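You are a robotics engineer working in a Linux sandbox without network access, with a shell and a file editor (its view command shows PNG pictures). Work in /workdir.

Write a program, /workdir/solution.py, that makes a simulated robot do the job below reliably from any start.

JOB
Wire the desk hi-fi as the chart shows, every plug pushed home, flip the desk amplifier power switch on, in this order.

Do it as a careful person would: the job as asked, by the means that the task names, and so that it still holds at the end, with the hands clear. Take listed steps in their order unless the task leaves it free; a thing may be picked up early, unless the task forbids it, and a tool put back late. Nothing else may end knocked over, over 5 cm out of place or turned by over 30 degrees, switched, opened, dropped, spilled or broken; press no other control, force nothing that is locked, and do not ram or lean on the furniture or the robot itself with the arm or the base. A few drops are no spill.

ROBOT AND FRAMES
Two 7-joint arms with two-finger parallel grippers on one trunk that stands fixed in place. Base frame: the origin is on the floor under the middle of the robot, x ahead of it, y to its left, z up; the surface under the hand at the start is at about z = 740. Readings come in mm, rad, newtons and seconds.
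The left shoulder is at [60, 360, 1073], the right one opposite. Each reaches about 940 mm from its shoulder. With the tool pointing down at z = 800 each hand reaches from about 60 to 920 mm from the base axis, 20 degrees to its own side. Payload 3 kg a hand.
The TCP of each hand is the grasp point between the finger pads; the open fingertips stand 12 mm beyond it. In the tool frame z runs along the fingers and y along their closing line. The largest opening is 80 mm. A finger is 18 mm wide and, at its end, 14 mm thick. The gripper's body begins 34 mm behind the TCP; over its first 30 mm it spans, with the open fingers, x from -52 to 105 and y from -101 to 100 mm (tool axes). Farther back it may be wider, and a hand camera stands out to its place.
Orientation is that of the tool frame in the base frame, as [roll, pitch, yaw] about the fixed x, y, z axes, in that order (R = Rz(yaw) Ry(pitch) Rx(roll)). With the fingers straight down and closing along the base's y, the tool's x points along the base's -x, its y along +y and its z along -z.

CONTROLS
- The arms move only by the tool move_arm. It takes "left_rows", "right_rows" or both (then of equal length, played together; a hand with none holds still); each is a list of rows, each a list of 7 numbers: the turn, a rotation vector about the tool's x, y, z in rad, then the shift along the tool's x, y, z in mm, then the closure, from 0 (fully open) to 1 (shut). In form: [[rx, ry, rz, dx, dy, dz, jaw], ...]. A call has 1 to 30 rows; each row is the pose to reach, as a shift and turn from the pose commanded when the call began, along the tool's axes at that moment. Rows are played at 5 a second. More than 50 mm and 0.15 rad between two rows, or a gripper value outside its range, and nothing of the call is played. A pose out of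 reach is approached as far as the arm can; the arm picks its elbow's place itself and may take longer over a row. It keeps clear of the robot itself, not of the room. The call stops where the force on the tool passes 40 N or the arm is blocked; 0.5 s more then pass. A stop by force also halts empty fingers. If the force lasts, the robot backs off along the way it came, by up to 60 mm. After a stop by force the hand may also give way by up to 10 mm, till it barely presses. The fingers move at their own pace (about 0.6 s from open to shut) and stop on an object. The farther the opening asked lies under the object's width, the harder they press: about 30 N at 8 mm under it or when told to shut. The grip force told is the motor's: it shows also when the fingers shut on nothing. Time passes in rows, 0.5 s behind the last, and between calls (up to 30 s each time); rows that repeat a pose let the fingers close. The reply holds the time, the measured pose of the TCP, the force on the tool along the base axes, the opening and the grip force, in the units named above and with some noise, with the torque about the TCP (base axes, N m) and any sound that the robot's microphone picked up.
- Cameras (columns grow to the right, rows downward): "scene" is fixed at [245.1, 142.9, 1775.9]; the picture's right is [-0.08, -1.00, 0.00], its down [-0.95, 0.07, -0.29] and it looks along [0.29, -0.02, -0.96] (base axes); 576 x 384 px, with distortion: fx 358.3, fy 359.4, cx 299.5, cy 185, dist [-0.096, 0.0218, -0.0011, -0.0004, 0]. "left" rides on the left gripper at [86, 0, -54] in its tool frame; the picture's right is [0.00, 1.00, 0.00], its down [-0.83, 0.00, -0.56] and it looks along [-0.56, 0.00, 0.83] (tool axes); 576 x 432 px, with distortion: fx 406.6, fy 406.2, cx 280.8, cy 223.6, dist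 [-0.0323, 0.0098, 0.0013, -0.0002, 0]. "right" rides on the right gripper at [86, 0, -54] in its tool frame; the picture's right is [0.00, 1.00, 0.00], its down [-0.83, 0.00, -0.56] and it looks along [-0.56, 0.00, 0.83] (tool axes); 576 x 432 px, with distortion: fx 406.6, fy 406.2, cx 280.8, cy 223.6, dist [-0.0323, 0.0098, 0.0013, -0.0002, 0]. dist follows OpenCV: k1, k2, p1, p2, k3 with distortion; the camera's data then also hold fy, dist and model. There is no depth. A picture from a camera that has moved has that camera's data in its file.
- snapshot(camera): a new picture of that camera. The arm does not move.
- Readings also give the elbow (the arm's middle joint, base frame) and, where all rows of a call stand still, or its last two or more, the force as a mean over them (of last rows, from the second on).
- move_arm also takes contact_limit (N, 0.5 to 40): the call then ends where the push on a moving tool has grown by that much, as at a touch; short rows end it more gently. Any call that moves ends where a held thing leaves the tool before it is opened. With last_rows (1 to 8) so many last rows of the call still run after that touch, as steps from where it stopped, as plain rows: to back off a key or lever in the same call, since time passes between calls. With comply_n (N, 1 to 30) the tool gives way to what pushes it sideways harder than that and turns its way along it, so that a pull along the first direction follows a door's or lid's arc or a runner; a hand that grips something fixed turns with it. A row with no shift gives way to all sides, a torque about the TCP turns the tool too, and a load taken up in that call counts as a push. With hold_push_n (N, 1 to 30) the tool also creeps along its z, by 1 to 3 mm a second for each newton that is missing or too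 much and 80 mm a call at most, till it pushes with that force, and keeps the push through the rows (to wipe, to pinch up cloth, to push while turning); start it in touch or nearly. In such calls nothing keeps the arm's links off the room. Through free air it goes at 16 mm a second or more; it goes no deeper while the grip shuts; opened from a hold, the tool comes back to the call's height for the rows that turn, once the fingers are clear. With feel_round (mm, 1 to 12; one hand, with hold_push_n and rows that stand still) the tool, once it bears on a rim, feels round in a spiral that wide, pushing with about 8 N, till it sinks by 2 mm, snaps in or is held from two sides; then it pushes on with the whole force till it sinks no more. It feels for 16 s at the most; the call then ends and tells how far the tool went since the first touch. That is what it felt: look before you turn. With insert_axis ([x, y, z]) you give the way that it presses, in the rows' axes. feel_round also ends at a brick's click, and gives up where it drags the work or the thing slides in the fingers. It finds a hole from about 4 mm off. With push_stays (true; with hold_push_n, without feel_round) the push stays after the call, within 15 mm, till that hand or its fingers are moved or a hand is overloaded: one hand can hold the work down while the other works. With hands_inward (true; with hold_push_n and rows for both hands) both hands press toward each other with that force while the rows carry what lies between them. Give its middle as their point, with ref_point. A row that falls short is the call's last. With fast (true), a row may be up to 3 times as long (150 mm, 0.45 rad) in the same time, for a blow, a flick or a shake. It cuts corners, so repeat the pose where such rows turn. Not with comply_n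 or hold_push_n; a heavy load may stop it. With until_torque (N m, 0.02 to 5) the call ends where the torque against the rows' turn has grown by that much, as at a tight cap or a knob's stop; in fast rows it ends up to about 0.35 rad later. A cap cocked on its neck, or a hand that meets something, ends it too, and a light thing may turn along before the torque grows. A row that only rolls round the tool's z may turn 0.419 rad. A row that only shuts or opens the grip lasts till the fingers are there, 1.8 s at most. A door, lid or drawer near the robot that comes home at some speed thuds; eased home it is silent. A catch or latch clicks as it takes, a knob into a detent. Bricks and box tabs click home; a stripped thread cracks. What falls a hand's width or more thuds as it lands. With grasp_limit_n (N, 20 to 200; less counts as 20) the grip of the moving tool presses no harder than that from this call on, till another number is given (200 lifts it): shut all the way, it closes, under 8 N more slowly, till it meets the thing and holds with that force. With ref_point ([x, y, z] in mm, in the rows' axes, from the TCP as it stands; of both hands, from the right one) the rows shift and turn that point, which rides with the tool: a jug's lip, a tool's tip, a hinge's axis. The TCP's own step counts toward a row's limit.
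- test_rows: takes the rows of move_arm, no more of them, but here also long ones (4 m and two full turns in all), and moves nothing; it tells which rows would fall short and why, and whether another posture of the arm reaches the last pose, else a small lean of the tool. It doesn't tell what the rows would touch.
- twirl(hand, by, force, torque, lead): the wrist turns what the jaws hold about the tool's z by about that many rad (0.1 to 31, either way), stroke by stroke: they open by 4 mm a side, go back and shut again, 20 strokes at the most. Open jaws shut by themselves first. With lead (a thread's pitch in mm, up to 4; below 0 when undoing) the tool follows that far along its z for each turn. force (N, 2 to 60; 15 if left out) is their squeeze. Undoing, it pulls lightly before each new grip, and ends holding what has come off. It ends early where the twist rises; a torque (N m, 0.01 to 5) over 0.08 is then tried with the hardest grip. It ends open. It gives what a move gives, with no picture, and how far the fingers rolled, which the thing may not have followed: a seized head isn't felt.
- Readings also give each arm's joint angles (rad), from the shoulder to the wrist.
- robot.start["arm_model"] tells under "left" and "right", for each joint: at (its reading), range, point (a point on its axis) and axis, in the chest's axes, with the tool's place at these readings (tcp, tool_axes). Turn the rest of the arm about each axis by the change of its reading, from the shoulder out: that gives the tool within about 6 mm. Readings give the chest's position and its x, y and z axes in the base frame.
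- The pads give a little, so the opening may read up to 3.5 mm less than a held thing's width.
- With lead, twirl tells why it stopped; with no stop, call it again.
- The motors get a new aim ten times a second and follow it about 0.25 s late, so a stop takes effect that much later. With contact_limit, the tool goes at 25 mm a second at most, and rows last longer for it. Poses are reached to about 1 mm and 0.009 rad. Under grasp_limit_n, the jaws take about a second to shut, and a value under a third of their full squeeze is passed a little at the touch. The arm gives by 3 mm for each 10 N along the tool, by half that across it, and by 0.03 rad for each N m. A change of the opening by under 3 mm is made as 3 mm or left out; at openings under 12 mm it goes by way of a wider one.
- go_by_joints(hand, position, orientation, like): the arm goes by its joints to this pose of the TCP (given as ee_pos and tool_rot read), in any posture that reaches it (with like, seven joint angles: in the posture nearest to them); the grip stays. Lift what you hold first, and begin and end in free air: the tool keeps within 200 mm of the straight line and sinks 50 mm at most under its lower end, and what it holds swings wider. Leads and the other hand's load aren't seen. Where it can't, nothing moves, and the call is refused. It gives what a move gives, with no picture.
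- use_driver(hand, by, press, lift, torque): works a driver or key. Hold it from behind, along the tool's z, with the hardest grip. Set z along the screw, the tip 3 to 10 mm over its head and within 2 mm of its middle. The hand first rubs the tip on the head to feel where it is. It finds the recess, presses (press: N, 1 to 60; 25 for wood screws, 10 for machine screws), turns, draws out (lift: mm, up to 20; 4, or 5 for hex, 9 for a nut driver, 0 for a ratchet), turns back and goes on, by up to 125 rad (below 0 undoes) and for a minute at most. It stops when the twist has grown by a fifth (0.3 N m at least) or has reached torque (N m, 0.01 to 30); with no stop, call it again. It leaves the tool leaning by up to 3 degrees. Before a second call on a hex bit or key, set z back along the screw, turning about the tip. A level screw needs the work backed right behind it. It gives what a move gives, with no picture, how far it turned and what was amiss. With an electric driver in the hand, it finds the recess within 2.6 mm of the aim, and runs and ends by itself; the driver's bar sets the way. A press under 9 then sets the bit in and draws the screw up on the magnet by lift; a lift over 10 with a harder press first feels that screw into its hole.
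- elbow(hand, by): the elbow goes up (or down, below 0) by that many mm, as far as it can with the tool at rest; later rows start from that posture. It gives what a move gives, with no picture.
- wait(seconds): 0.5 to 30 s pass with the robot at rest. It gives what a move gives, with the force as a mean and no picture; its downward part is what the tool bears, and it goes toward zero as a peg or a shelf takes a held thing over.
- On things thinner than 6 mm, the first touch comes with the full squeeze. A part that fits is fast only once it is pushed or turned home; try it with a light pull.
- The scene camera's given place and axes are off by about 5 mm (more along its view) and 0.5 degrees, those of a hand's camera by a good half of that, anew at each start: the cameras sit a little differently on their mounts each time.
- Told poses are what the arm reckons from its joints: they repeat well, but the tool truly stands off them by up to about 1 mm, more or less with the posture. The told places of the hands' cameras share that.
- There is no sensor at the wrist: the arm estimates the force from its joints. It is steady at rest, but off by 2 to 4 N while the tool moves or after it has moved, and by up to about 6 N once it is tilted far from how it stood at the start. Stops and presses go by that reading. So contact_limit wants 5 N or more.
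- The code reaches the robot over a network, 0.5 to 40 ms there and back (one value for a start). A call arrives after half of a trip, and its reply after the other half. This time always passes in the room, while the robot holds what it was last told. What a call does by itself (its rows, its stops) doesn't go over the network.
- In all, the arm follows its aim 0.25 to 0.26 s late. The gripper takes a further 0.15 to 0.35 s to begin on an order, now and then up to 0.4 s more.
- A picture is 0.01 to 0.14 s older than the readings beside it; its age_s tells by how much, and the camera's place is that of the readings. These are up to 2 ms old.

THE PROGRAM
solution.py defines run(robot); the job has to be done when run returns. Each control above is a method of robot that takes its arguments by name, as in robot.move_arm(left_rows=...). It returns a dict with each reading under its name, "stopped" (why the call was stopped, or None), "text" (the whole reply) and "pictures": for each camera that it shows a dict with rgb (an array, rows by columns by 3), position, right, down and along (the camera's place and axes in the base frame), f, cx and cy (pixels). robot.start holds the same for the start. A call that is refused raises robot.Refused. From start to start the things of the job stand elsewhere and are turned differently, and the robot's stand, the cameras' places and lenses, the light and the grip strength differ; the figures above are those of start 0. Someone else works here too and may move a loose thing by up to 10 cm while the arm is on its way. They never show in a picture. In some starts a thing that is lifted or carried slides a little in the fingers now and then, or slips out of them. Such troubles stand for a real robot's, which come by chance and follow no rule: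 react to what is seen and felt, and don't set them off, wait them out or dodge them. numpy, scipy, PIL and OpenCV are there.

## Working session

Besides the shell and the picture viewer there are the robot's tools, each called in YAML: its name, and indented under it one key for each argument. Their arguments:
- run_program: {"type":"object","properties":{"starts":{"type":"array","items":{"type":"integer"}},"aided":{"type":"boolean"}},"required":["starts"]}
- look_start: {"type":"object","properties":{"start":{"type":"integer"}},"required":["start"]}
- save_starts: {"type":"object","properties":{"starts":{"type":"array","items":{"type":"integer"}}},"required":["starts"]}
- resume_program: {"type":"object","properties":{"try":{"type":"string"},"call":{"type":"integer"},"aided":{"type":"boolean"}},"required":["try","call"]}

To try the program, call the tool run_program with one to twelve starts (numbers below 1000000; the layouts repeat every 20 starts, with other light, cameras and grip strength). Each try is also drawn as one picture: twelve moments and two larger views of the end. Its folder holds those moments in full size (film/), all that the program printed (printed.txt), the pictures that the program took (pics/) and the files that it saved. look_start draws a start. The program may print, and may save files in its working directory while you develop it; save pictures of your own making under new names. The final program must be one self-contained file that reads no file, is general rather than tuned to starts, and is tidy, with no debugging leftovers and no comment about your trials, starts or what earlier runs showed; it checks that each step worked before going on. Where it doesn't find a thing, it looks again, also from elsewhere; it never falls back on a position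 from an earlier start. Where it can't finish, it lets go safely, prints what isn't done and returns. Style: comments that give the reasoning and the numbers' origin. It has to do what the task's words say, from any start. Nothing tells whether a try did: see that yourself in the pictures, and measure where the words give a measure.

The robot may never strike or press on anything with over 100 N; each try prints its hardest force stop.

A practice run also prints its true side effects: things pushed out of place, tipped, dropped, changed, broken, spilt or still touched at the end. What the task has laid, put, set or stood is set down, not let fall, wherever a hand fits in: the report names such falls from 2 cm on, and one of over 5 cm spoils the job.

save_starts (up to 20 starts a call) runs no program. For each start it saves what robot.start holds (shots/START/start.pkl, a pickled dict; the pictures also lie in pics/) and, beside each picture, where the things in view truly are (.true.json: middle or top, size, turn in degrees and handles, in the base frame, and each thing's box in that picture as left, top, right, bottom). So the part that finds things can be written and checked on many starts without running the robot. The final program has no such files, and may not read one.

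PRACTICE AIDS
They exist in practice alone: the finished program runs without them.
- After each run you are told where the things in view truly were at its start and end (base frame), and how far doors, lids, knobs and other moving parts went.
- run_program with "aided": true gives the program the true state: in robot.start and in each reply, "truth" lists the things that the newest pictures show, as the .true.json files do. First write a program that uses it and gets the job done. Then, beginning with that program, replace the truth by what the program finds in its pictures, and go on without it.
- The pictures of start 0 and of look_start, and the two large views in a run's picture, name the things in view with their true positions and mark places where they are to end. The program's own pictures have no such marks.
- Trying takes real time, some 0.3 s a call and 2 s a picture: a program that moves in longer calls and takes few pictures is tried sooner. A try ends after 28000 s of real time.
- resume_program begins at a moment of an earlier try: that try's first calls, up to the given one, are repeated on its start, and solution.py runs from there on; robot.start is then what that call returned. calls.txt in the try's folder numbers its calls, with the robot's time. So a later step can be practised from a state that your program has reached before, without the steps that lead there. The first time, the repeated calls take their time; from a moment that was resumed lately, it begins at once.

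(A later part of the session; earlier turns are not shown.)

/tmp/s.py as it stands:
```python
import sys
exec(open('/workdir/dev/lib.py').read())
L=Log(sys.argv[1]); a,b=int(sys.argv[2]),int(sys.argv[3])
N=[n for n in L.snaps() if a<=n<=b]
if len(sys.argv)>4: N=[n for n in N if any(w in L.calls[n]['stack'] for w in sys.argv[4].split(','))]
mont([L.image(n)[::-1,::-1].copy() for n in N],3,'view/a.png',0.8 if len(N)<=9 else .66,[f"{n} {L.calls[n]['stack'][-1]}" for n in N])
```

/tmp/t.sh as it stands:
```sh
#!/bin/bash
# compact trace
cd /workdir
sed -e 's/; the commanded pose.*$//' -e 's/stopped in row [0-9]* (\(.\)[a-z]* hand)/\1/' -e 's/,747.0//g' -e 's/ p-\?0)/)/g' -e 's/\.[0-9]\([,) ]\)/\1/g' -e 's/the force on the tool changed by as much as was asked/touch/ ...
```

run_program:
  starts: [2,5,9,10,12,14,16,6,8,15,18,19]
  aided: true

```text
start 2: the program ran to its end; ended at 553 s after 383 calls; force stops 0; side effects: none; picture: runs/015_start2/film.png
truly, at the start (base frame, mm): orange digital lead middle [566.0, 378.0, 743.0]; orange phono plug middle [661.0, 391.0, 747.0], turned -114.0 degrees; orange phono plug middle [621.0, 300.0, 747.0], turned -114.0 degrees; white signal lead middle [532.0, 176.0, 743.0]; white phono plug middle [614.0, 221.0, 747.0], turned -90.0 degrees; white phono plug middle [614.0, 130.0, 747.0], turned -90.0 degrees; red signal lead middle [601.0, 33.0, 743.0]; red phono plug middle [688.0, 68.0, 747.0], turned -97.0 degrees; red phono plug middle [677.0, -22.0, 747.0], turned -97.0 degrees; blue speaker lead middle [477.0, 225.0, 736.0]; blue banana plug middle [674.0, 475.0, 747.0], turned -101.0 degrees; blue banana plug middle [568.0, -80.0, 747.0], turned -101.0 degrees; green speaker lead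 middle [555.0, -156.0, 743.0]; green banana plug middle [665.0, -110.0, 747.0], turned -101.0 degrees; green banana plug middle [641.0, -228.0, 747.0], turned -101.0 degrees; desk amplifier power switch middle [758.0, -128.0, 820.0], turned to -0.0 degrees (shut 0.0, open 36.0)
truly, at the end (base frame, mm): orange digital lead middle [639.0, 269.0, 765.0]; orange phono plug middle [732.0, 310.0, 776.0], turned -90.0 degrees; orange phono plug middle [706.0, 218.0, 775.0], turned -89.0 degrees; white signal lead middle [636.0, 112.0, 762.0]; white phono plug middle [707.0, 172.0, 775.0], turned -89.0 degrees; white phono plug middle [721.0, 63.0, 775.0], turned -91.0 degrees; red signal lead middle [634.0, 73.0, 762.0]; red phono plug middle [708.0, 131.0, 776.0], turned -90.0 degrees; red phono plug middle [721.0, 20.0, 775.0], turned -91.0 degrees; blue speaker lead middle [553.0, 225.0, 750.0]; blue banana plug middle [720.0, 491.0, 776.0], turned -87.0 degrees; blue banana plug middle [723.0, -48.0, 776.0], turned -90.0 degrees; green speaker lead middle [619.0, -195.0, 763.0]; green banana plug middle [722.0, -122.0, 776.0], turned -91.0 degrees; green banana plug middle [709.0, -265.0, 776.0], turned -91.0 degrees
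truly, parts that move: desk amplifier power switch turns from 0 (shut) to 36 (open) degrees: -0 at the start, -0 to 36 on the way, 36 at the end
ON
calls 383 robot time 553.2 real 814

start 5: the program ran to its end; ended at 607 s after 409 calls; force stops 0; side effects: none; picture: runs/015_start5/film.png
truly, at the start (base frame, mm): orange digital lead middle [390.0, 345.0, 743.0]; orange phono plug middle [484.0, 365.0, 747.0], turned -108.0 degrees; orange phono plug middle [453.0, 278.0, 747.0], turned -103.0 degrees; white signal lead middle [482.0, 219.0, 743.0]; white phono plug middle [558.0, 275.0, 747.0], turned -82.0 degrees; white phono plug middle [570.0, 186.0, 747.0], turned -82.0 degrees; red signal lead middle [481.0, 42.0, 743.0]; red phono plug middle [575.0, 46.0, 747.0], turned -116.0 degrees; red phono plug middle [536.0, -35.0, 747.0], turned -116.0 degrees; blue speaker lead middle [367.0, 179.0, 701.0]; blue banana plug middle [522.0, 448.0, 747.0], turned -84.0 degrees; blue banana plug middle [487.0, -115.0, 747.0], turned -102.0 degrees; green speaker lead middle [433.0, -241.0, 743.0]; green banana plug middle [525.0, -171.0, 747.0], turned -84.0 degrees; green banana plug middle [538.0, -290.0, 747.0], turned -84.0 degrees; desk amplifier power switch middle [657.0, -123.0, 820.0], turned to -0.0 degrees (shut 0.0, open 36.0)
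truly, at the end (base frame, mm): orange digital lead middle [546.0, 266.0, 763.0]; orange phono plug middle [622.0, 319.0, 776.0], turned -92.0 degrees; orange phono plug middle [630.0, 221.0, 775.0], turned -88.0 degrees; white signal lead middle [548.0, 123.0, 764.0]; white phono plug middle [634.0, 175.0, 775.0], turned -87.0 degrees; white phono plug middle [624.0, 68.0, 775.0], turned -93.0 degrees; red signal lead middle [547.0, 85.0, 763.0]; red phono plug middle [632.0, 134.0, 775.0], turned -91.0 degrees; red phono plug middle [623.0, 26.0, 776.0], turned -92.0 degrees; blue speaker lead middle [459.0, 222.0, 750.0]; blue banana plug middle [628.0, 502.0, 776.0], turned -88.0 degrees; blue banana plug middle [625.0, -42.0, 776.0], turned -93.0 degrees; green speaker lead middle [526.0, -182.0, 763.0]; green banana plug middle [622.0, -117.0, 776.0], turned -93.0 degrees; green banana plug middle [622.0, -257.0, 776.0], turned -97.0 degrees; desk amplifier power switch middle [664.0, -123.0, 820.0], turned to 36.0 degrees (shut 0.0, open 36.0)
truly, parts that move: desk amplifier power switch turns from 0 (shut) to 36 (open) degrees: -0 at the start, -0 to 36 on the way, 36 at the end
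ON
calls 409 robot time 606.8 real 896

start 9: the program ran to its end; ended at 540 s after 363 calls; force stops 0; side effects: none; picture: runs/015_start9/film.png
truly, at the start (base frame, mm): orange digital lead middle [485.0, 358.0, 743.0]; orange phono plug middle [576.0, 387.0, 747.0], turned -104.0 degrees; orange phono plug middle [552.0, 290.0, 747.0], turned -104.0 degrees; white signal lead middle [529.0, 192.0, 743.0]; white phono plug middle [618.0, 221.0, 747.0], turned -101.0 degrees; white phono plug middle [601.0, 132.0, 747.0], turned -101.0 degrees; red signal lead middle [552.0, 62.0, 743.0]; red phono plug middle [646.0, 63.0, 747.0], turned -118.0 degrees; red phono plug middle [603.0, -16.0, 747.0], turned -118.0 degrees; blue speaker lead middle [457.0, 180.0, 712.0]; blue banana plug middle [555.0, 479.0, 747.0], turned -81.0 degrees; blue banana plug middle [644.0, -79.0, 747.0], turned -89.0 degrees; green speaker lead middle [557.0, -293.0, 743.0]; green banana plug middle [625.0, -200.0, 747.0], turned -68.0 degrees; green banana plug middle [671.0, -311.0, 747.0], turned -67.0 degrees; desk amplifier power switch middle [773.0, -125.0, 820.0], turned to -0.0 degrees (shut 0.0, open 36.0)
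truly, at the end (base frame, mm): orange digital lead middle [651.0, 267.0, 766.0]; orange phono plug middle [732.0, 311.0, 776.0], turned -91.0 degrees; orange phono plug middle [732.0, 222.0, 776.0], turned -90.0 degrees; white signal lead middle [653.0, 120.0, 764.0]; white phono plug middle [733.0, 176.0, 776.0], turned -90.0 degrees; white phono plug middle [733.0, 65.0, 776.0], turned -91.0 degrees; red signal lead middle [653.0, 81.0, 762.0]; red phono plug middle [733.0, 134.0, 776.0], turned -90.0 degrees; red phono plug middle [732.0, 23.0, 775.0], turned -90.0 degrees; blue speaker lead middle [569.0, 222.0, 750.0]; blue banana plug middle [737.0, 495.0, 776.0], turned -90.0 degrees; blue banana plug middle [737.0, -44.0, 776.0], turned -90.0 degrees; green speaker lead middle [631.0, -184.0, 763.0]; green banana plug middle [738.0, -120.0, 776.0], turned -90.0 degrees; green banana plug middle [716.0, -263.0, 776.0], turned -94.0 degrees
truly, parts that move: desk amplifier power switch turns from 0 (shut) to 36 (open) degrees: -0 at the start, -0 to 36 on the way, 36 at the end
ON
calls 363 robot time 540.4 real 757

start 10: the program ran to its end; ended at 534 s after 350 calls; force stops 0; side effects: none; picture: runs/015_start10/film.png
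truly, at the start (base frame, mm): orange digital lead middle [441.0, 241.0, 743.0]; orange phono plug middle [495.0, 320.0, 747.0], turned -66.0 degrees; orange phono plug middle [536.0, 229.0, 747.0], turned -65.0 degrees; white signal lead middle [388.0, 100.0, 743.0]; white phono plug middle [480.0, 122.0, 747.0], turned -106.0 degrees; white phono plug middle [456.0, 34.0, 747.0], turned -105.0 degrees; red signal lead middle [492.0, -54.0, 743.0]; red phono plug middle [547.0, 22.0, 747.0], turned -64.0 degrees; red phono plug middle [586.0, -59.0, 747.0], turned -64.0 degrees; blue speaker lead middle [383.0, 151.0, 736.0]; blue banana plug middle [583.0, 402.0, 747.0], turned -101.0 degrees; blue banana plug middle [477.0, -153.0, 747.0], turned -101.0 degrees; green speaker lead middle [459.0, -267.0, 743.0]; green banana plug middle [562.0, -214.0, 747.0], turned -94.0 degrees; green banana plug middle [553.0, -334.0, 747.0], turned -94.0 degrees; desk amplifier power switch middle [656.0, -231.0, 820.0], turned to -0.0 degrees (shut 0.0, open 36.0)
truly, at the end (base frame, mm): orange digital lead middle [552.0, 165.0, 765.0]; orange phono plug middle [633.0, 210.0, 776.0], turned -90.0 degrees; orange phono plug middle [633.0, 123.0, 776.0], turned -90.0 degrees; white signal lead middle [551.0, 20.0, 764.0]; white phono plug middle [633.0, 77.0, 776.0], turned -90.0 degrees; white phono plug middle [629.0, -39.0, 775.0], turned -94.0 degrees; red signal lead middle [551.0, -22.0, 758.0]; red phono plug middle [633.0, 35.0, 776.0], turned -90.0 degrees; red phono plug middle [626.0, -81.0, 775.0], turned -94.0 degrees; blue speaker lead middle [462.0, 136.0, 750.0]; blue banana plug middle [634.0, 393.0, 776.0], turned -88.0 degrees; blue banana plug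 middle [625.0, -149.0, 776.0], turned -94.0 degrees; green speaker lead middle [533.0, -293.0, 763.0]; green banana plug middle [622.0, -224.0, 776.0], turned -94.0 degrees; green banana plug middle [638.0, -357.0, 776.0], turned -89.0 degrees; desk amplifier power switch middle [662.0, -232.0, 820.0], turned to 36.0 degrees (shut 0.0, open 36.0)
truly, parts that move: desk amplifier power switch turns from 0 (shut) to 36 (open) degrees: -0 at the start, -0 to 36 on the way, 36 at the end
ON
calls 350 robot time 534.1 real 810

start 12: the program ran to its end; ended at 536 s after 348 calls; force stops 0; side effects: none; picture: runs/015_start12/film.png
truly, at the start (base frame, mm): orange digital lead middle [559.0, 260.0, 743.0]; orange phono plug middle [643.0, 306.0, 747.0], turned -93.0 degrees; orange phono plug middle [638.0, 206.0, 747.0], turned -93.0 degrees; white signal lead middle [509.0, 110.0, 743.0]; white phono plug middle [596.0, 145.0, 747.0], turned -97.0 degrees; white phono plug middle [586.0, 56.0, 747.0], turned -97.0 degrees; red signal lead middle [613.0, -5.0, 743.0]; red phono plug middle [706.0, 13.0, 747.0], turned -107.0 degrees; red phono plug middle [679.0, -73.0, 747.0], turned -107.0 degrees; blue speaker lead middle [444.0, 117.0, 692.0]; blue banana plug middle [624.0, 368.0, 747.0], turned -91.0 degrees; blue banana plug middle [525.0, -191.0, 747.0], turned -107.0 degrees; green speaker lead middle [580.0, -253.0, 743.0]; green banana plug middle [690.0, -217.0, 747.0], turned -103.0 degrees; green banana plug middle [663.0, -334.0, 747.0], turned -103.0 degrees; desk amplifier power switch middle [773.0, -225.0, 820.0], turned to -0.0 degrees (shut 0.0, open 36.0)
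truly, at the end (base frame, mm): orange digital lead middle [652.0, 164.0, 766.0]; orange phono plug middle [732.0, 210.0, 776.0], turned -90.0 degrees; orange phono plug middle [733.0, 121.0, 776.0], turned -89.0 degrees; white signal lead middle [652.0, 19.0, 764.0]; white phono plug middle [733.0, 75.0, 776.0], turned -89.0 degrees; white phono plug middle [733.0, -35.0, 775.0], turned -91.0 degrees; red signal lead middle [653.0, -24.0, 763.0]; red phono plug middle [733.0, 33.0, 775.0], turned -90.0 degrees; red phono plug middle [733.0, -77.0, 776.0], turned -90.0 degrees; blue speaker lead middle [569.0, 118.0, 750.0]; blue banana plug middle [734.0, 401.0, 776.0], turned -86.0 degrees; blue banana plug middle [738.0, -145.0, 776.0], turned -91.0 degrees; green speaker lead middle [633.0, -274.0, 763.0]; green banana plug middle [738.0, -220.0, 776.0], turned -90.0 degrees; green banana plug middle [722.0, -345.0, 776.0], turned -98.0 degrees; desk amplifier power switch middle [779.0, -225.0, 820.0], turned to 36.0 degrees (shut 0.0, open 36.0)
truly, parts that move: desk amplifier power switch turns from 0 (shut) to 36 (open) degrees: -0 at the start, -0 to 36 on the way, 36 at the end
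ON
calls 348 robot time 536.0 real 738

start 14: the program ran to its end; ended at 819 s after 593 calls; force stops 0; side effects: none; picture: runs/015_start14/film.png
truly, at the start (base frame, mm): orange digital lead middle [553.0, 367.0, 743.0]; orange phono plug middle [639.0, 408.0, 747.0], turned -96.0 degrees; orange phono plug middle [629.0, 309.0, 747.0], turned -96.0 degrees; white signal lead middle [576.0, 192.0, 743.0]; white phono plug middle [664.0, 225.0, 747.0], turned -98.0 degrees; white phono plug middle [652.0, 136.0, 747.0], turned -98.0 degrees; red signal lead middle [531.0, 11.0, 743.0]; red phono plug middle [613.0, 56.0, 747.0], turned -90.0 degrees; red phono plug middle [614.0, -34.0, 747.0], turned -90.0 degrees; blue speaker lead middle [461.0, 183.0, 696.0]; blue banana plug middle [579.0, 474.0, 747.0], turned -79.0 degrees; blue banana plug middle [611.0, -89.0, 747.0], turned -96.0 degrees; green speaker lead middle [545.0, -245.0, 743.0]; green banana plug middle [616.0, -154.0, 747.0], turned -69.0 degrees; green banana plug middle [659.0, -266.0, 747.0], turned -69.0 degrees; desk amplifier power switch middle [751.0, -130.0, 820.0], turned to -0.0 degrees (shut 0.0, open 36.0)
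truly, at the end (base frame, mm): orange digital lead middle [652.0, 264.0, 756.0]; orange phono plug middle [729.0, 310.0, 773.0], turned -89.0 degrees; orange phono plug middle [734.0, 222.0, 775.0], turned -89.0 degrees; white signal lead middle [650.0, 122.0, 763.0]; white phono plug middle [734.0, 176.0, 776.0], turned -90.0 degrees; white phono plug middle [725.0, 63.0, 775.0], turned -94.0 degrees; red signal lead middle [650.0, 79.0, 758.0]; red phono plug middle [733.0, 134.0, 776.0], turned -90.0 degrees; red phono plug middle [724.0, 21.0, 775.0], turned -95.0 degrees; blue speaker lead middle [548.0, 224.0, 750.0]; blue banana plug middle [711.0, 497.0, 776.0], turned -90.0 degrees; blue banana plug middle [723.0, -47.0, 776.0], turned -95.0 degrees; green speaker lead middle [622.0, -188.0, 763.0]; green banana plug middle [717.0, -121.0, 776.0], turned -95.0 degrees; green banana plug middle [718.0, -272.0, 776.0], turned -99.0 degrees
truly, parts that move: desk amplifier power switch turns from 0 (shut) to 36 (open) degrees: -0 at the start, -0 to -0 on the way, -0 at the end
Setback: the orange plug does not go home in the player
Setback: the orange plug is not in the player
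Setback: no orange plug is to be seen
Setback: the orange plug is not in the player
Setback: the orange plug is not in the player
Setback: the orange plug is not in the player
['NOT DONE', ('orange', 'player')]
calls 593 robot time 819.1 real 1155

start 16: the program ran to its end; ended at 641 s after 420 calls; force stops 1, the hardest at 66 N; side effects: none; picture: runs/015_start16/film.png
truly, at the start (base frame, mm): orange digital lead middle [436.0, 424.0, 743.0]; orange phono plug middle [519.0, 472.0, 747.0], turned -92.0 degrees; orange phono plug middle [516.0, 372.0, 747.0], turned -92.0 degrees; white signal lead middle [445.0, 231.0, 744.0]; white phono plug middle [499.0, 307.0, 747.0], turned -65.0 degrees; white phono plug middle [538.0, 227.0, 747.0], turned -62.0 degrees; red signal lead middle [485.0, 160.0, 745.0]; red phono plug middle [577.0, 178.0, 747.0], turned -108.0 degrees; red phono plug middle [549.0, 92.0, 747.0], turned -108.0 degrees; blue speaker lead middle [403.0, 286.0, 743.0]; blue banana plug middle [569.0, 557.0, 747.0], turned -94.0 degrees; blue banana plug middle [528.0, -6.0, 747.0], turned -94.0 degrees; green speaker lead middle [442.0, -162.0, 743.0]; green banana plug middle [552.0, -127.0, 747.0], turned -104.0 degrees; green banana plug middle [524.0, -244.0, 747.0], turned -104.0 degrees; desk amplifier power switch middle [671.0, -73.0, 820.0], turned to -0.0 degrees (shut 0.0, open 36.0)
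truly, at the end (base frame, mm): orange digital lead middle [548.0, 310.0, 765.0]; orange phono plug middle [625.0, 355.0, 776.0], turned -89.0 degrees; orange phono plug middle [634.0, 272.0, 776.0], turned -90.0 degrees; white signal lead middle [549.0, 178.0, 753.0]; white phono plug middle [633.0, 227.0, 775.0], turned -90.0 degrees; white phono plug middle [625.0, 105.0, 747.0], turned -108.0 degrees; red signal lead middle [546.0, 109.0, 755.0]; red phono plug middle [592.0, 62.0, 747.0], turned -152.0 degrees; red phono plug middle [628.0, 75.0, 775.0], turned -91.0 degrees; blue speaker lead middle [461.0, 274.0, 750.0]; blue banana plug middle [624.0, 537.0, 776.0], turned -76.0 degrees; blue banana plug middle [635.0, 6.0, 776.0], turned -89.0 degrees; green speaker lead middle [532.0, -142.0, 762.0]; green banana plug middle [635.0, -69.0, 776.0], turned -89.0 degrees; green banana plug middle [619.0, -216.0, 776.0], turned -86.0 degrees; desk amplifier power switch middle [671.0, -73.0, 820.0], turned to -0.0 degrees (shut 0.0, open 36.0)
truly, parts that move: desk amplifier power switch turns from 0 (shut) to 36 (open) degrees: -0 at the start, -0 to -0 on the way, -0 at the end
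Setback: the lead has caught on something
Setback: the lead has caught on something
Setback: stopped in row 1 (left hand): the force on the tool passed its limit at 66 N (the readings are from after the stop); the commanded pose is now the measured one
Setback: the lead has caught on something
Setback: the fingers did not close squarely on the red plug
Setback: the fingers did not close squarely on the red plug
['NOT DONE', ('red', 'converter'), ('white', 'amplifier')]
calls 420 robot time 640.9 real 1008

start 6: the program ran to its end; ended at 626 s after 390 calls; force stops 0; side effects: none; picture: runs/015_start6/film.png
truly, at the start (base frame, mm): orange digital lead middle [470.0, 146.0, 743.0]; orange phono plug middle [509.0, 234.0, 747.0], turned -56.0 degrees; orange phono plug middle [566.0, 151.0, 747.0], turned -55.0 degrees; white signal lead middle [551.0, 165.0, 743.0]; white phono plug middle [625.0, 223.0, 747.0], turned -80.0 degrees; white phono plug middle [640.0, 134.0, 747.0], turned -80.0 degrees; red signal lead middle [545.0, -3.0, 743.0]; red phono plug middle [637.0, 14.0, 747.0], turned -109.0 degrees; red phono plug middle [609.0, -72.0, 747.0], turned -108.0 degrees; blue speaker lead middle [396.0, 170.0, 687.0]; blue banana plug middle [574.0, 415.0, 747.0], turned -93.0 degrees; blue banana plug middle [460.0, -156.0, 747.0], turned -121.0 degrees; green speaker lead middle [508.0, -204.0, 743.0]; green banana plug middle [623.0, -189.0, 747.0], turned -114.0 degrees; green banana plug middle [574.0, -299.0, 747.0], turned -114.0 degrees; desk amplifier power switch middle [717.0, -176.0, 820.0], turned to -0.0 degrees (shut 0.0, open 36.0)
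truly, at the end (base frame, mm): orange digital lead middle [603.0, 214.0, 765.0]; orange phono plug middle [682.0, 259.0, 776.0], turned -90.0 degrees; orange phono plug middle [683.0, 171.0, 776.0], turned -89.0 degrees; white signal lead middle [601.0, 71.0, 758.0]; white phono plug middle [683.0, 125.0, 776.0], turned -90.0 degrees; white phono plug middle [675.0, 14.0, 776.0], turned -90.0 degrees; red signal lead middle [601.0, 30.0, 757.0]; red phono plug middle [684.0, 83.0, 775.0], turned -89.0 degrees; red phono plug middle [676.0, -28.0, 775.0], turned -90.0 degrees; blue speaker lead middle [511.0, 169.0, 750.0]; blue banana plug middle [671.0, 448.0, 776.0], turned -91.0 degrees; blue banana plug middle [681.0, -96.0, 776.0], turned -90.0 degrees; green speaker lead middle [583.0, -225.0, 763.0]; green banana plug middle [681.0, -171.0, 776.0], turned -90.0 degrees; green banana plug middle [681.0, -290.0, 776.0], turned -99.0 degrees; left desk speaker middle [757.0, 446.0, 835.0], turned -92.0 degrees
truly, parts that move: desk amplifier power switch turns from 0 (shut) to 36 (open) degrees: -0 at the start, -0 to 36 on the way, 36 at the end
ON
calls 390 robot time 625.5 real 893

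start 8: the program ran to its end; ended at 672 s after 445 calls; force stops 2, the hardest at 59 N; side effects: set dac tipped; set orange lead is still touched; set orange lead b does not stay where it was left; set red lead a does not stay where it was left; set white lead a does not stay where it was left; picture: runs/015_start8/film.png
truly, at the start (base frame, mm): orange digital lead middle [445.0, 155.0, 743.0]; orange phono plug middle [514.0, 222.0, 747.0], turned -77.0 degrees; orange phono plug middle [536.0, 124.0, 747.0], turned -77.0 degrees; white signal lead middle [501.0, -15.0, 744.0]; white phono plug middle [595.0, -10.0, 747.0], turned -115.0 degrees; white phono plug middle [556.0, -92.0, 747.0], turned -116.0 degrees; red signal lead middle [539.0, -100.0, 743.0]; red phono plug middle [621.0, -55.0, 747.0], turned -90.0 degrees; red phono plug middle [622.0, -145.0, 747.0], turned -90.0 degrees; blue speaker lead middle [407.0, 46.0, 693.0]; blue banana plug middle [529.0, 333.0, 747.0], turned -80.0 degrees; blue banana plug middle [549.0, -230.0, 747.0], turned -97.0 degrees; green speaker lead middle [534.0, -317.0, 743.0]; green banana plug middle [628.0, -250.0, 747.0], turned -86.0 degrees; green banana plug middle [636.0, -370.0, 747.0], turned -86.0 degrees; desk amplifier power switch middle [699.0, -272.0, 820.0], turned to -0.0 degrees (shut 0.0, open 36.0)
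truly, at the end (base frame, mm): orange digital lead middle [495.0, 242.0, 905.0]; orange phono plug middle [529.0, 261.0, 819.0], turned -111.0 degrees; orange phono plug middle [533.0, 154.0, 872.0], turned -112.0 degrees; white signal lead middle [553.0, 10.0, 837.0]; white phono plug middle [523.0, 105.0, 871.0], turned -100.0 degrees; white phono plug middle [657.0, -73.0, 777.0], turned -97.0 degrees; red signal lead middle [562.0, -20.0, 829.0]; red phono plug middle [516.0, 64.0, 871.0], turned -92.0 degrees; red phono plug middle [657.0, -115.0, 777.0], turned -96.0 degrees; blue speaker lead middle [500.0, 82.0, 750.0]; blue banana plug middle [671.0, 363.0, 776.0], turned -86.0 degrees; blue banana plug middle [658.0, -184.0, 776.0], turned -92.0 degrees; green speaker lead middle [570.0, -330.0, 763.0]; green banana plug middle [657.0, -260.0, 776.0], turned -92.0 degrees; green banana plug middle [676.0, -395.0, 776.0], turned -90.0 degrees; desk amplifier power switch middle [692.0, -266.0, 820.0], turned to -0.0 degrees (shut 0.0, open 36.0)
truly, parts that move: desk amplifier power switch turns from 0 (shut) to 36 (open) degrees: -0 at the start, -0 to -0 on the way, -0 at the end
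Setback: the lead has caught on something
Setback: the orange plug is not in the converter
Setback: the fingers missed the orange cord
Setback: the fingers missed the orange cord
Setback: the fingers missed the orange cord
Setback: the fingers missed the orange cord
Setback: stopped in row 16 (left hand): the force on the tool passed its limit at 57 N (the readings are from after the stop); the commanded pose is now the measured one
Setback: stopped in row 5 (left hand): the force on the tool passed its limit at 59 N (the readings are from after the stop); the commanded pose is now the measured one
['NOT DONE', ('orange', 'converter')]
calls 445 robot time 671.9 real 966

start 15: the program ran to its end; ended at 668 s after 469 calls; force stops 0; side effects: none; picture: runs/015_start15/film.png
truly, at the start (base frame, mm): orange digital lead middle [390.0, 198.0, 743.0]; orange phono plug middle [485.0, 200.0, 747.0], turned -58.0 degrees; white signal lead middle [478.0, 99.0, 743.0]; white phono plug middle [566.0, 131.0, 747.0], turned -98.0 degrees; white phono plug middle [553.0, 42.0, 747.0], turned -98.0 degrees; red signal lead middle [485.0, -32.0, 743.0]; red phono plug middle [575.0, -3.0, 747.0], turned -101.0 degrees; red phono plug middle [557.0, -92.0, 747.0], turned -101.0 degrees; blue speaker lead middle [336.0, 164.0, 687.0]; blue banana plug middle [483.0, 435.0, 747.0], turned -87.0 degrees; blue banana plug middle [446.0, -128.0, 747.0], turned -100.0 degrees; green speaker lead middle [459.0, -284.0, 743.0]; green banana plug middle [522.0, -188.0, 747.0], turned -65.0 degrees; green banana plug middle [574.0, -296.0, 747.0], turned -65.0 degrees; desk amplifier power switch middle [652.0, -128.0, 820.0], turned to -0.0 degrees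 (shut 0.0, open 36.0); right desk speaker middle [716.0, -254.0, 835.0], turned -98.0 degrees
truly, at the end (base frame, mm): orange digital lead middle [555.0, 262.0, 762.0]; orange phono plug middle [633.0, 311.0, 775.0], turned -91.0 degrees; orange phono plug middle [633.0, 219.0, 777.0], turned -90.0 degrees; white signal lead middle [547.0, 128.0, 758.0]; white phono plug middle [634.0, 174.0, 775.0], turned -92.0 degrees; white phono plug middle [613.0, 62.0, 776.0], turned -90.0 degrees; red signal lead middle [543.0, 82.0, 762.0]; red phono plug middle [631.0, 131.0, 775.0], turned -90.0 degrees; red phono plug middle [613.0, 20.0, 776.0], turned -90.0 degrees; blue speaker lead middle [459.0, 221.0, 750.0]; blue banana plug middle [637.0, 494.0, 776.0], turned -89.0 degrees; blue banana plug middle [616.0, -48.0, 776.0], turned -90.0 degrees; green speaker lead middle [526.0, -180.0, 762.0]; green banana plug middle [617.0, -123.0, 776.0], turned -90.0 degrees; green banana plug middle [631.0, -242.0, 776.0], turned -99.0 degrees; desk amplifier power switch middle [659.0, -128.0, 820.0], turned to 36.0 degrees (shut 0.0, open 36.0)
truly, parts that move: desk amplifier power switch turns from 0 (shut) to 36 (open) degrees: -0 at the start, -0 to 36 on the way, 36 at the end
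ON
calls 469 robot time 668.2 real 1024

start 18: the program ran to its end; ended at 594 s after 417 calls; force stops 0; side effects: none; picture: runs/015_start18/film.png
truly, at the start (base frame, mm): orange digital lead middle [604.0, 248.0, 743.0]; orange phono plug middle [686.0, 297.0, 747.0], turned -91.0 degrees; orange phono plug middle [685.0, 197.0, 747.0], turned -91.0 degrees; white signal lead middle [537.0, 203.0, 744.0]; white phono plug middle [622.0, 241.0, 747.0], turned -94.0 degrees; white phono plug middle [617.0, 152.0, 747.0], turned -95.0 degrees; red signal lead middle [539.0, 64.0, 743.0]; red phono plug middle [629.0, 90.0, 747.0], turned -102.0 degrees; red phono plug middle [610.0, 2.0, 747.0], turned -102.0 degrees; blue speaker lead middle [440.0, 222.0, 670.0]; blue banana plug middle [590.0, 471.0, 747.0], turned -92.0 degrees; blue banana plug middle [487.0, -126.0, 747.0], turned -146.0 degrees; green speaker lead middle [534.0, -233.0, 743.0]; green banana plug middle [628.0, -166.0, 747.0], turned -86.0 degrees; green banana plug middle [636.0, -286.0, 747.0], turned -86.0 degrees; desk amplifier power switch middle [753.0, -132.0, 820.0], turned to -0.0 degrees (shut 0.0, open 36.0)
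truly, at the end (base frame, mm): orange digital lead middle [652.0, 268.0, 762.0]; orange phono plug middle [733.0, 310.0, 776.0], turned -90.0 degrees; orange phono plug middle [731.0, 226.0, 775.0], turned -92.0 degrees; white signal lead middle [648.0, 121.0, 763.0]; white phono plug middle [731.0, 180.0, 776.0], turned -91.0 degrees; white phono plug middle [725.0, 61.0, 775.0], turned -94.0 degrees; red signal lead middle [649.0, 79.0, 758.0]; red phono plug middle [729.0, 138.0, 776.0], turned -91.0 degrees; red phono plug middle [724.0, 19.0, 776.0], turned -94.0 degrees; blue speaker lead middle [564.0, 221.0, 750.0]; blue banana plug middle [737.0, 496.0, 776.0], turned -92.0 degrees; blue banana plug middle [723.0, -49.0, 776.0], turned -94.0 degrees; green speaker lead middle [632.0, -194.0, 763.0]; green banana plug middle [718.0, -124.0, 776.0], turned -95.0 degrees; green banana plug middle [738.0, -260.0, 776.0], turned -89.0 degrees
truly, parts that move: desk amplifier power switch turns from 0 (shut) to 36 (open) degrees: -0 at the start, -0 to 36 on the way, 36 at the end
ON
calls 417 robot time 594.2 real 887

start 19: the program ran to its end; ended at 628 s after 428 calls; force stops 0; side effects: none; picture: runs/015_start19/film.png
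truly, at the start (base frame, mm): orange digital lead middle [509.0, 202.0, 743.0]; orange phono plug middle [576.0, 270.0, 747.0], turned -76.0 degrees; orange phono plug middle [600.0, 173.0, 747.0], turned -76.0 degrees; white signal lead middle [516.0, 78.0, 744.0]; white phono plug middle [601.0, 119.0, 747.0], turned -93.0 degrees; white phono plug middle [596.0, 28.0, 747.0], turned -93.0 degrees; red signal lead middle [589.0, 18.0, 743.0]; red phono plug middle [679.0, 45.0, 747.0], turned -102.0 degrees; red phono plug middle [660.0, -43.0, 747.0], turned -102.0 degrees; blue speaker lead middle [441.0, 102.0, 689.0]; blue banana plug middle [607.0, 363.0, 747.0], turned -89.0 degrees; blue banana plug middle [533.0, -197.0, 747.0], turned -102.0 degrees; green speaker lead middle [516.0, -266.0, 743.0]; green banana plug middle [637.0, -262.0, 747.0], turned -124.0 degrees; green banana plug middle [570.0, -362.0, 747.0], turned -124.0 degrees; desk amplifier power switch middle [773.0, -225.0, 820.0], turned to -0.0 degrees (shut 0.0, open 36.0)
truly, at the end (base frame, mm): orange digital lead middle [648.0, 166.0, 763.0]; orange phono plug middle [723.0, 213.0, 776.0], turned -91.0 degrees; orange phono plug middle [733.0, 121.0, 776.0], turned -89.0 degrees; white signal lead middle [652.0, 19.0, 766.0]; white phono plug middle [733.0, 75.0, 776.0], turned -89.0 degrees; white phono plug middle [733.0, -35.0, 776.0], turned -90.0 degrees; red signal lead middle [653.0, -22.0, 761.0]; red phono plug middle [734.0, 33.0, 775.0], turned -90.0 degrees; red phono plug middle [733.0, -77.0, 776.0], turned -91.0 degrees; blue speaker lead middle [586.0, 119.0, 750.0]; blue banana plug middle [738.0, 395.0, 776.0], turned -91.0 degrees; blue banana plug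 middle [738.0, -145.0, 776.0], turned -89.0 degrees; green speaker lead middle [642.0, -297.0, 763.0]; green banana plug middle [738.0, -220.0, 776.0], turned -90.0 degrees; green banana plug middle [737.0, -356.0, 776.0], turned -90.0 degrees; desk amplifier power switch middle [779.0, -225.0, 820.0], turned to 36.0 degrees (shut 0.0, open 36.0)
truly, parts that move: desk amplifier power switch turns from 0 (shut) to 36 (open) degrees: -0 at the start, -0 to 36 on the way, 36 at the end
ON
calls 428 robot time 628.5 real 909
```

```bash
cd /workdir; /tmp/t.sh 015_start8 | tail -n 12; echo; /tmp/t.sh 015_start14 | cut -c1-900
```

```text
#323 CG red P(625,-145 h-27) amplifier -> G(c5 P(617,-141,755 h-27 p22) o30 F cov) | #326 take -> [P(-5,0,11 h0 p-22) True] | push [0 7 8 11 13 13 1] True | #333 feel_in -> [True True] | #344 out 0.2 | 
#349 CG white P(582,-115 h-60) amplifier -> None | 
#349 CG white P(582,-115 h-60) amplifier -> None | #355 ['drag'] r: touch | #349 drag . white P(582,-115 h-60) amplifier !! the lead has caught on something | 
#366 CG white P(534,-64 h-62) amplifier -> G(c19 P(527,-55,755 h-42 p22) o37 F cov) | #369 take -> [P(-6,0,12 h0 p-22) True] | push [-2 3 8 9 9 1] True | #376 feel_in -> [True True] | #386 out 1.2 | #389 out 0.4 | #391 out 1.3 | #393 out None | #393 confirm orange converter !! the orange plug is not in the converter | #388 check_wiring  !! the orange plug is not in the converter | 
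#406 CG orange P(670,59 h6) converter -> None | 
#406 CG orange P(670,59 h6) converter -> None | #406 drag . orange P(670,59 h6) converter !! the fingers missed the orange cord | 
#416 CG orange P(671,59 h5) converter -> None | 
#416 CG orange P(671,59 h5) converter -> None | #416 drag . orange P(671,59 h5) converter !! the fingers missed the orange cord | 
#427 CG orange P(671,59 h5) converter -> None | 
#427 CG orange P(671,59 h5) converter -> None | #427 drag . orange P(671,59 h5) converter !! the fingers missed the orange cord | 
#437 CG orange P(671,60 h5) converter -> None | 
#437 CG orange P(671,60 h5) converter -> None | #437 drag . orange P(671,60 h5) converter !! the fingers missed the orange cord | #445 [] l: the force on the tool passed its limit at 59 N (the readings are from after the stop) | 


#23 CG blue P(579,473 h11) left speaker -> G(c8 P(561,469,755 h11 p27) o48 F) | #26 take -> [P(-12,0,16 h0 p-27) True] | #33 mh -> P(-12,0,15 h0 p-27) | push [-1 5 5 7 11 14 18 14 0] True | #35 feel_in -> [True True] | #48 out -0.4 | 
#54 CG red P(614,-34 h0) amplifier -> G(c3 P(608,-34,755 h0 p22) o30 F) | #57 take -> [P(-1,0,9 h0 p-22) True] | #64 mh -> P(-1,0,9 h0 p-22) | push [14 20 16 4] True | #66 feel_in -> [True True] | #75 out -1.0 | 
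#82 CG white P(651,136 h-8) amplifier -> G(c7 P(639,137,755 h-8 p22) o30 F) | #85 take -> [P(-8,0,12 h0 p-22) True] | #92 mh -> P(-8,0,12 h0 p-22) | push [-1 5 8 11 14 17 21 24 25 28 27 27 31 4] False | #94 feel_in -> [True False] | #113 out 3.6 | push [0 5 10 16 19 24 28 30 6] False | #115 press_home white amplifier 3 -> True | #129 out 2.9 | 
#134 CG red P(671,98 h8) converter -> G(c3 P(666,98,755 h8 p22) o30 F) | #137 take -> [P(-1,-0,10 h-0 p-22) True] | #144 mh -> P(-2,-0,10 h-0 p-23) | push [-2 3 9 12 13 13 1] True | #146 feel_in -> [True True] | #157 out 0.9 | 
#162 CG white P(649,198 h42) converter -> G(c3 P(645,194,755 h42 p22) o30 F) | #165 take -> [P(-1,-0,11 h-0 p-22) True] | #172 mh -> P(-1,-0,10 h-0 p-21) | push [-2 4 8 8 8 2] True | #174 feel_in -> [True True] | #184 out 0.1 | 
#189 CG orange P(627,308 h-6) converter -> G(c0 P(622,308,755 h-6 p22) o30 F) | #192 take -> [P(-2,0,9 h0 p-22) True] | #199 mh -> P(-2,0,9 h0 p-22) | push [1 7 9 11 16 17 17 16 3] True | #201 feel_in -> [True True] | #214 out 0.3 | 
#219 CG orange P(627,370 h54) player -> G(c0 P(623,366,755 h54 p22) o30 F) | #222 take -> [P(-1,0,9 h0 p-22) True] | #229 mh -> P(-1,0,9 h0 p-22) | push [1 6 9 14 20 24 31 1] False | #231 feel_in -> [True False] | #245 out 6.4 | push [0 5 9 13 15 21 24 29 6] False | #247 press_home orange player 6 -> True | #261 out 7.9 | push [0 4 7 11 14 17 21 25 31 10] False | #263 press_home orange player 7 -> True | #278 out 8.5 | push [0 3 7 12 15 18 21 25 28 10] False | #280 press_home orange player 8 -> True | #245 confirm orange player False !! the orange plug does not go home in the player | 
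#300 CG blue P(611,-89 h-7) amplifier -> G(c2 P(602,-88,755 h-7 p27) o48 F) | #303 take -> [P(-4,-0,11 h-0 p-27) True] | #310 mh -> P(-4,-0,11 h-0 p-26) | push [2 4 8 8 12 15 13 13 4] True | #312 feel_in -> [True True] | #325 out -1.3 | 
#330 CG green P(617,-155 h18) amplifier -> G(c0 P(608,-158,755 h18 p27) o48 F) | #333 take -> [P(-3,0,11 h0 p-27) True] | #340 mh -> P(-3,0,11 h0 p-26) | push [-2 4 9 13 17 16 15 3] True | #342 feel_in -> [True True] | #354 out -1.0 | 
#359 CG green P(661,-257 h-15) right speaker -> G(c7 P(643,-252,755 h-15 p27) o48 F) | #362 take -> [P(-11,-0,15 h-0 p-27) True] | #369 mh -> P(-12,-0,15 h-0 p-24) | push [0 3 5 8 7 2] False | #371 feel_in -> [True False] | #381 out 0.8 | push [0 6 8 3] True | #383 press_home green right speaker 0 -> True | #392 out -0.2 | #395 out -0.3 | #397 out 8.2 | push [0 4 8 11 14 17 21 26 29 9] False | #399 press_home orange player 8 -> True | #414 out 8.6 | push [0 4 8 11 15 16 19 22 26 30 13] False | #416 press_home orange player 8 -> True | #432 out 9.9 | #434 press_home orange player 9 -> False | #397 confirm orange player !! the orange plug is not in the player | #394 check_wiring  !! the orange plug is not in the player | #448 recover_plugs  !! no orange plug is to be seen | #503 out 3.2 | #505 press_home orange player 3 -> False | #503 confirm orange player False !! the orange plug is not 
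```

```bash
cd /workdir; /tmp/t.sh 015_start16 | cut -c1-900
```

```text
#22 CG blue P(528,-5 h-4) amplifier -> G(c0 P(519,-5,755 h-4 p27) o48 F) | #25 take -> [P(-3,-0,12 h-0 p-27) True] | #32 mh -> P(-3,-0,12 h-0 p-27) | push [2 6 9 12 13 13 2] True | #34 feel_in -> [True True] | #45 out -0.6 | 
#52 CG red P(548,92 h-18) amplifier -> G(c0 P(543,94,755 h-18 p22) o30 F) | #55 take -> [P(-2,0,10 h0 p-22) True] | #62 mh -> P(-2,0,10 h0 p-22) | push [0 6 7 9 9 11 1] True | #64 feel_in -> [True True] | #75 out 0.5 | 
#80 CG white P(544,191 h35) amplifier -> G(c66 P(539,188,758 h35 p5) o30 loose) | 
#85 CG green P(552,-126 h-14) amplifier -> G(c2 P(541,-123,755 h-14 p27) o48 F) | #88 take -> [P(-6,0,13 h0 p-27) True] | #95 mh -> P(-6,0,13 h0 p-27) | push [0 7 8 6 9 13 17 21 18 2] True | #97 feel_in -> [True True] | #111 out -0.3 | 
#117 CG white P(543,191 h35) amplifier -> G(c66 P(539,188,758 h35 p5) o30 loose) | 
#122 CG green P(529,-240 h-40) right speaker -> G(c7 P(515,-229,755 h-40 p27) o48 F) | #125 take -> [P(-11,0,15 h0 p-27) True] | #132 mh -> P(-11,0,15 h0 p-27) | push [0 6 9 12 13 14 0] True | #134 feel_in -> [True True] | #145 out -0.0 | 
#151 CG white P(543,191 h35) amplifier -> G(c66 P(538,188,758 h35 p5) o30 loose) | 
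#155 CG white P(498,305 h43) converter -> G(c0 P(494,301,755 h43 p22) o30 F) | #158 take -> [P(-1,-0,10 h-0 p-22) True] | #165 mh -> P(-1,-0,10 h-0 p-22) | push [0 4 9 11 14 14 15 2] True | #167 feel_in -> [True True] | #179 out 1.8 | 
#184 CG white P(576,187 h34) amplifier -> G(c69 P(571,184,758 h24 p5) o34 loose) | 
#188 CG orange P(515,373 h-1) converter -> G(c0 P(509,373,755 h-1 p22) o30 F) | #191 take -> [P(-2,0,9 h0 p-22) True] | #198 mh -> P(-2,0,9 h0 p-22) | push [1 6 9 12 15 17 14 2] True | #200 feel_in -> [True True] | #212 out 0.3 | 
#220 CG orange P(511,429 h63) player -> G(c0 P(509,424,755 h63 p22) o30 F) | #223 take -> [P(-2,0,10 h0 p-22) True] | #230 mh -> P(-2,0,10 h0 p-22) | push [0 6 6 10 9 9 1] True | #232 feel_in -> [True True] | #243 out 0.1 | 
#248 CG white P(576,187 h33) amplifier -> G(c71 P(571,184,758 h23 p5) o34 loose) | 
#252 CG blue P(568,557 h-4) left speaker -> G(c8 P(550,559,755 h-4 p27) o48 F) | #255 take -> [P(-12,0,15 h0 p-27) True] | #262 mh -> P(-12,0,15 h0 p-27) | push [-2 5 8 11 13 12 2] True | #264 feel_in -> [True True] | #275 out -0.7 | 
#280 CG white P(576,187 h33) amplifier -> G(c69 P(571,184,758 h23 p5) o34 loose) | 
#281 CG white P(576,187 h33) amplifier -> G(c69 P(571,184,758 h23 p5) o34 loose) | #282 take -> [P(-4,0,11 h0 p-5) True] | #290 set_down P(566,122,758 h1 p5) -> None | 
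#301 CG red P(608,98 h-35) converter -> None | 
#301 CG red P(608,98 h-35) converter -> None | #307 set_down P(472,145,754 h96 p5) -> None | #301 drag . red P(608,98 h-35) converter -> True | 
#316 CG red P(610,115 h-31) converter -> None | 
#316 CG red P(610,115 h-31) converter -> None | #322 ['drag'] l: touch | #316 drag . red P(610,115 h-31) converter !! the lead has caught on something | 
#332 CG red P(613,110 h-30) converter -> None | 
#332 CG red P(613,110 h-30) converter -> None | #338 ['drag'] l: touch | #332 drag . red P(613,110 h-30) converter !! the lead has caught on something | 
#347 CG red P(608,113 h-27) converter -> G(c98 P(597,116,760 h-7 p22) o31 loose) | 
#348 CG white P(626,125 h-4) amplifier -> None | 
#348 CG red P(608,113 h-27) converter -> G(c98 P(597,116,760 h-7 p22) o31 loose) | #355 ['take'] l: the force on the tool passed its limit at 66 N (the readings are from after the stop) | #349 take !! l: the force on the tool passed its limit at 66 N (the readings are from after the stop) | 
#362 CG red P(605,93 h-36) converter -> None | 
#362 CG white P(627,109 h-10) amplifier -> None | 
#362 CG red P(605,93 h-36) converter -> None | #368 ['drag'] l: touch | #362 drag . red P(605,93 h-36) converter !! the lead has caught on something | 
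#379 CG red P(608,106 h-31) converter -> None | 
#379 CG white P(627,116 h-11) amplifier -> None | 
#379 CG red P(608,106 h-31) converter -> None | #385 set_down P(467,152,754 h64 p5) -> None | #379 drag . red P(608,106 h-31) converter -> True | 
#394 CG red P(604,126 h-19) converter -> G(c84 P(593,130,760 h-19 p22) o30 loose) | 
#395 CG white P(627,137 h0) amplifier -> None | 
#395 CG red P(604,126 h-19) converter -> G(c84 P(593,130,760 h-19 p22) o30 loose) | #396 take !! the fingers did not close squarely on the red plug | 
#408 CG white P(626,119 h-12) amplifier -> None | 
#408 CG red P(605,111 h-30) converter -> G(c90 P(594,116,760 h-20 p22) o33 loose) | 
#409 CG white P(626,119 h-12) amplifier -> None | #409 drag . white P(626,119 h-12) amplifier -> False | 
#409 CG red P(605,111 h-30) converter -> G(c90 P(594,116,760 h-20 p22) o33 loose) | #410 take !! the fingers did not close squarely on the red plug | 
```

```bash
cd /workdir; /tmp/t.sh 015_start8 | head -n 12 | cut -c1-700; python3 /tmp/s.py 015_start8 340 425
```

```text
#23 CG blue P(528,332 h9) left speaker -> G(c8 P(510,329,755 h9 p27) o48 F) | #26 take -> [P(-12,-0,16 h-0 p-27) True] | #33 mh -> P(-12,-0,16 h-0 p-27) | push [0 4 4 6 9 12 10 1] True | #35 feel_in -> [True True] | #47 out 0.5 | 
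#52 CG white P(593,-10 h-26) converter -> G(c1 P(588,-7,755 h-26 p22) o30 F) | #55 take -> [P(-1,-0,10 h-0 p-22) True] | #62 mh -> P(-1,-0,10 h-0 p-23) | push [1 4 8 13 15 13 1] True | #64 feel_in -> [True True] | #75 out 2.2 | 
#82 CG red P(622,-54 h-0) converter -> G(c0 P(616,-54,755 h-0 p22) o30 F) | #85 take -> [P(-1,-0,9 h-0 p-23) True] | #92 mh -> P(-2,-0,9 h-0 p-19) | push [-2 6 7 8 9 3] True | #94 feel_in -> [True True] | #104 out 1.7 | 
#109 CG white P(563,-95 h-66) amplifier -> G(c63 P(561,-90,758 h-66 p5) o30 loose cov) | 
#114 CG orange P(522,223 h12) player -> G(c0 P(517,222,755 h12 p22) o30 F) | #117 take -> [P(-1,-0,9 h-0 p-22) True] | #124 mh -> P(-1,-0,9 h-0 p-22) | push [1 5 8 11 15 13 0] True | #126 feel_in -> [True True] | #137 out 0.5 | 
#143 CG white P(564,-95 h-66) amplifier -> G(c63 P(561,-90,758 h-66 p5) o30 loose cov) | 
#148 CG orange P(592,66 h-28) converter -> G(c65 P(587,69,758 h-28 p5) o30 loose) | 
#153 CG green P(636,-370 h4) right speaker -> G(c8 P(618,-371,755 h4 p27) o48 F) | #156 take -> [P(-12,0,15 h0 p-27) True] | #163 mh -> P(-12,0,15 h0 p-26) | push [1 5 3 5 8 13 16 13 1] True | #165 feel_in -> [True True] | #178 out -0.5 | 
#183 CG white P(563,-96 h-66) amplifier -> G(c63 P(561,-91,758 h-66 p5) o30 loose cov) | 
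#188 CG orange P(592,67 h-28) converter -> G(c65 P(587,69,758 h-29 p5) o30 loose) | 
#193 CG green P(629,-251 h9) amplifier -> G(c0 P(620,-252,755 h9 p27) o48 F) | #196 take -> [P(-3,-0,12 h-0 p-27) True] | #203 mh -> P(-4,-0,11 h-0 p-25) | push [1 6 6 6 9 13 16 13 14 3] True | #205 feel_in -> [True True] | #219 out -0.9 | 
```

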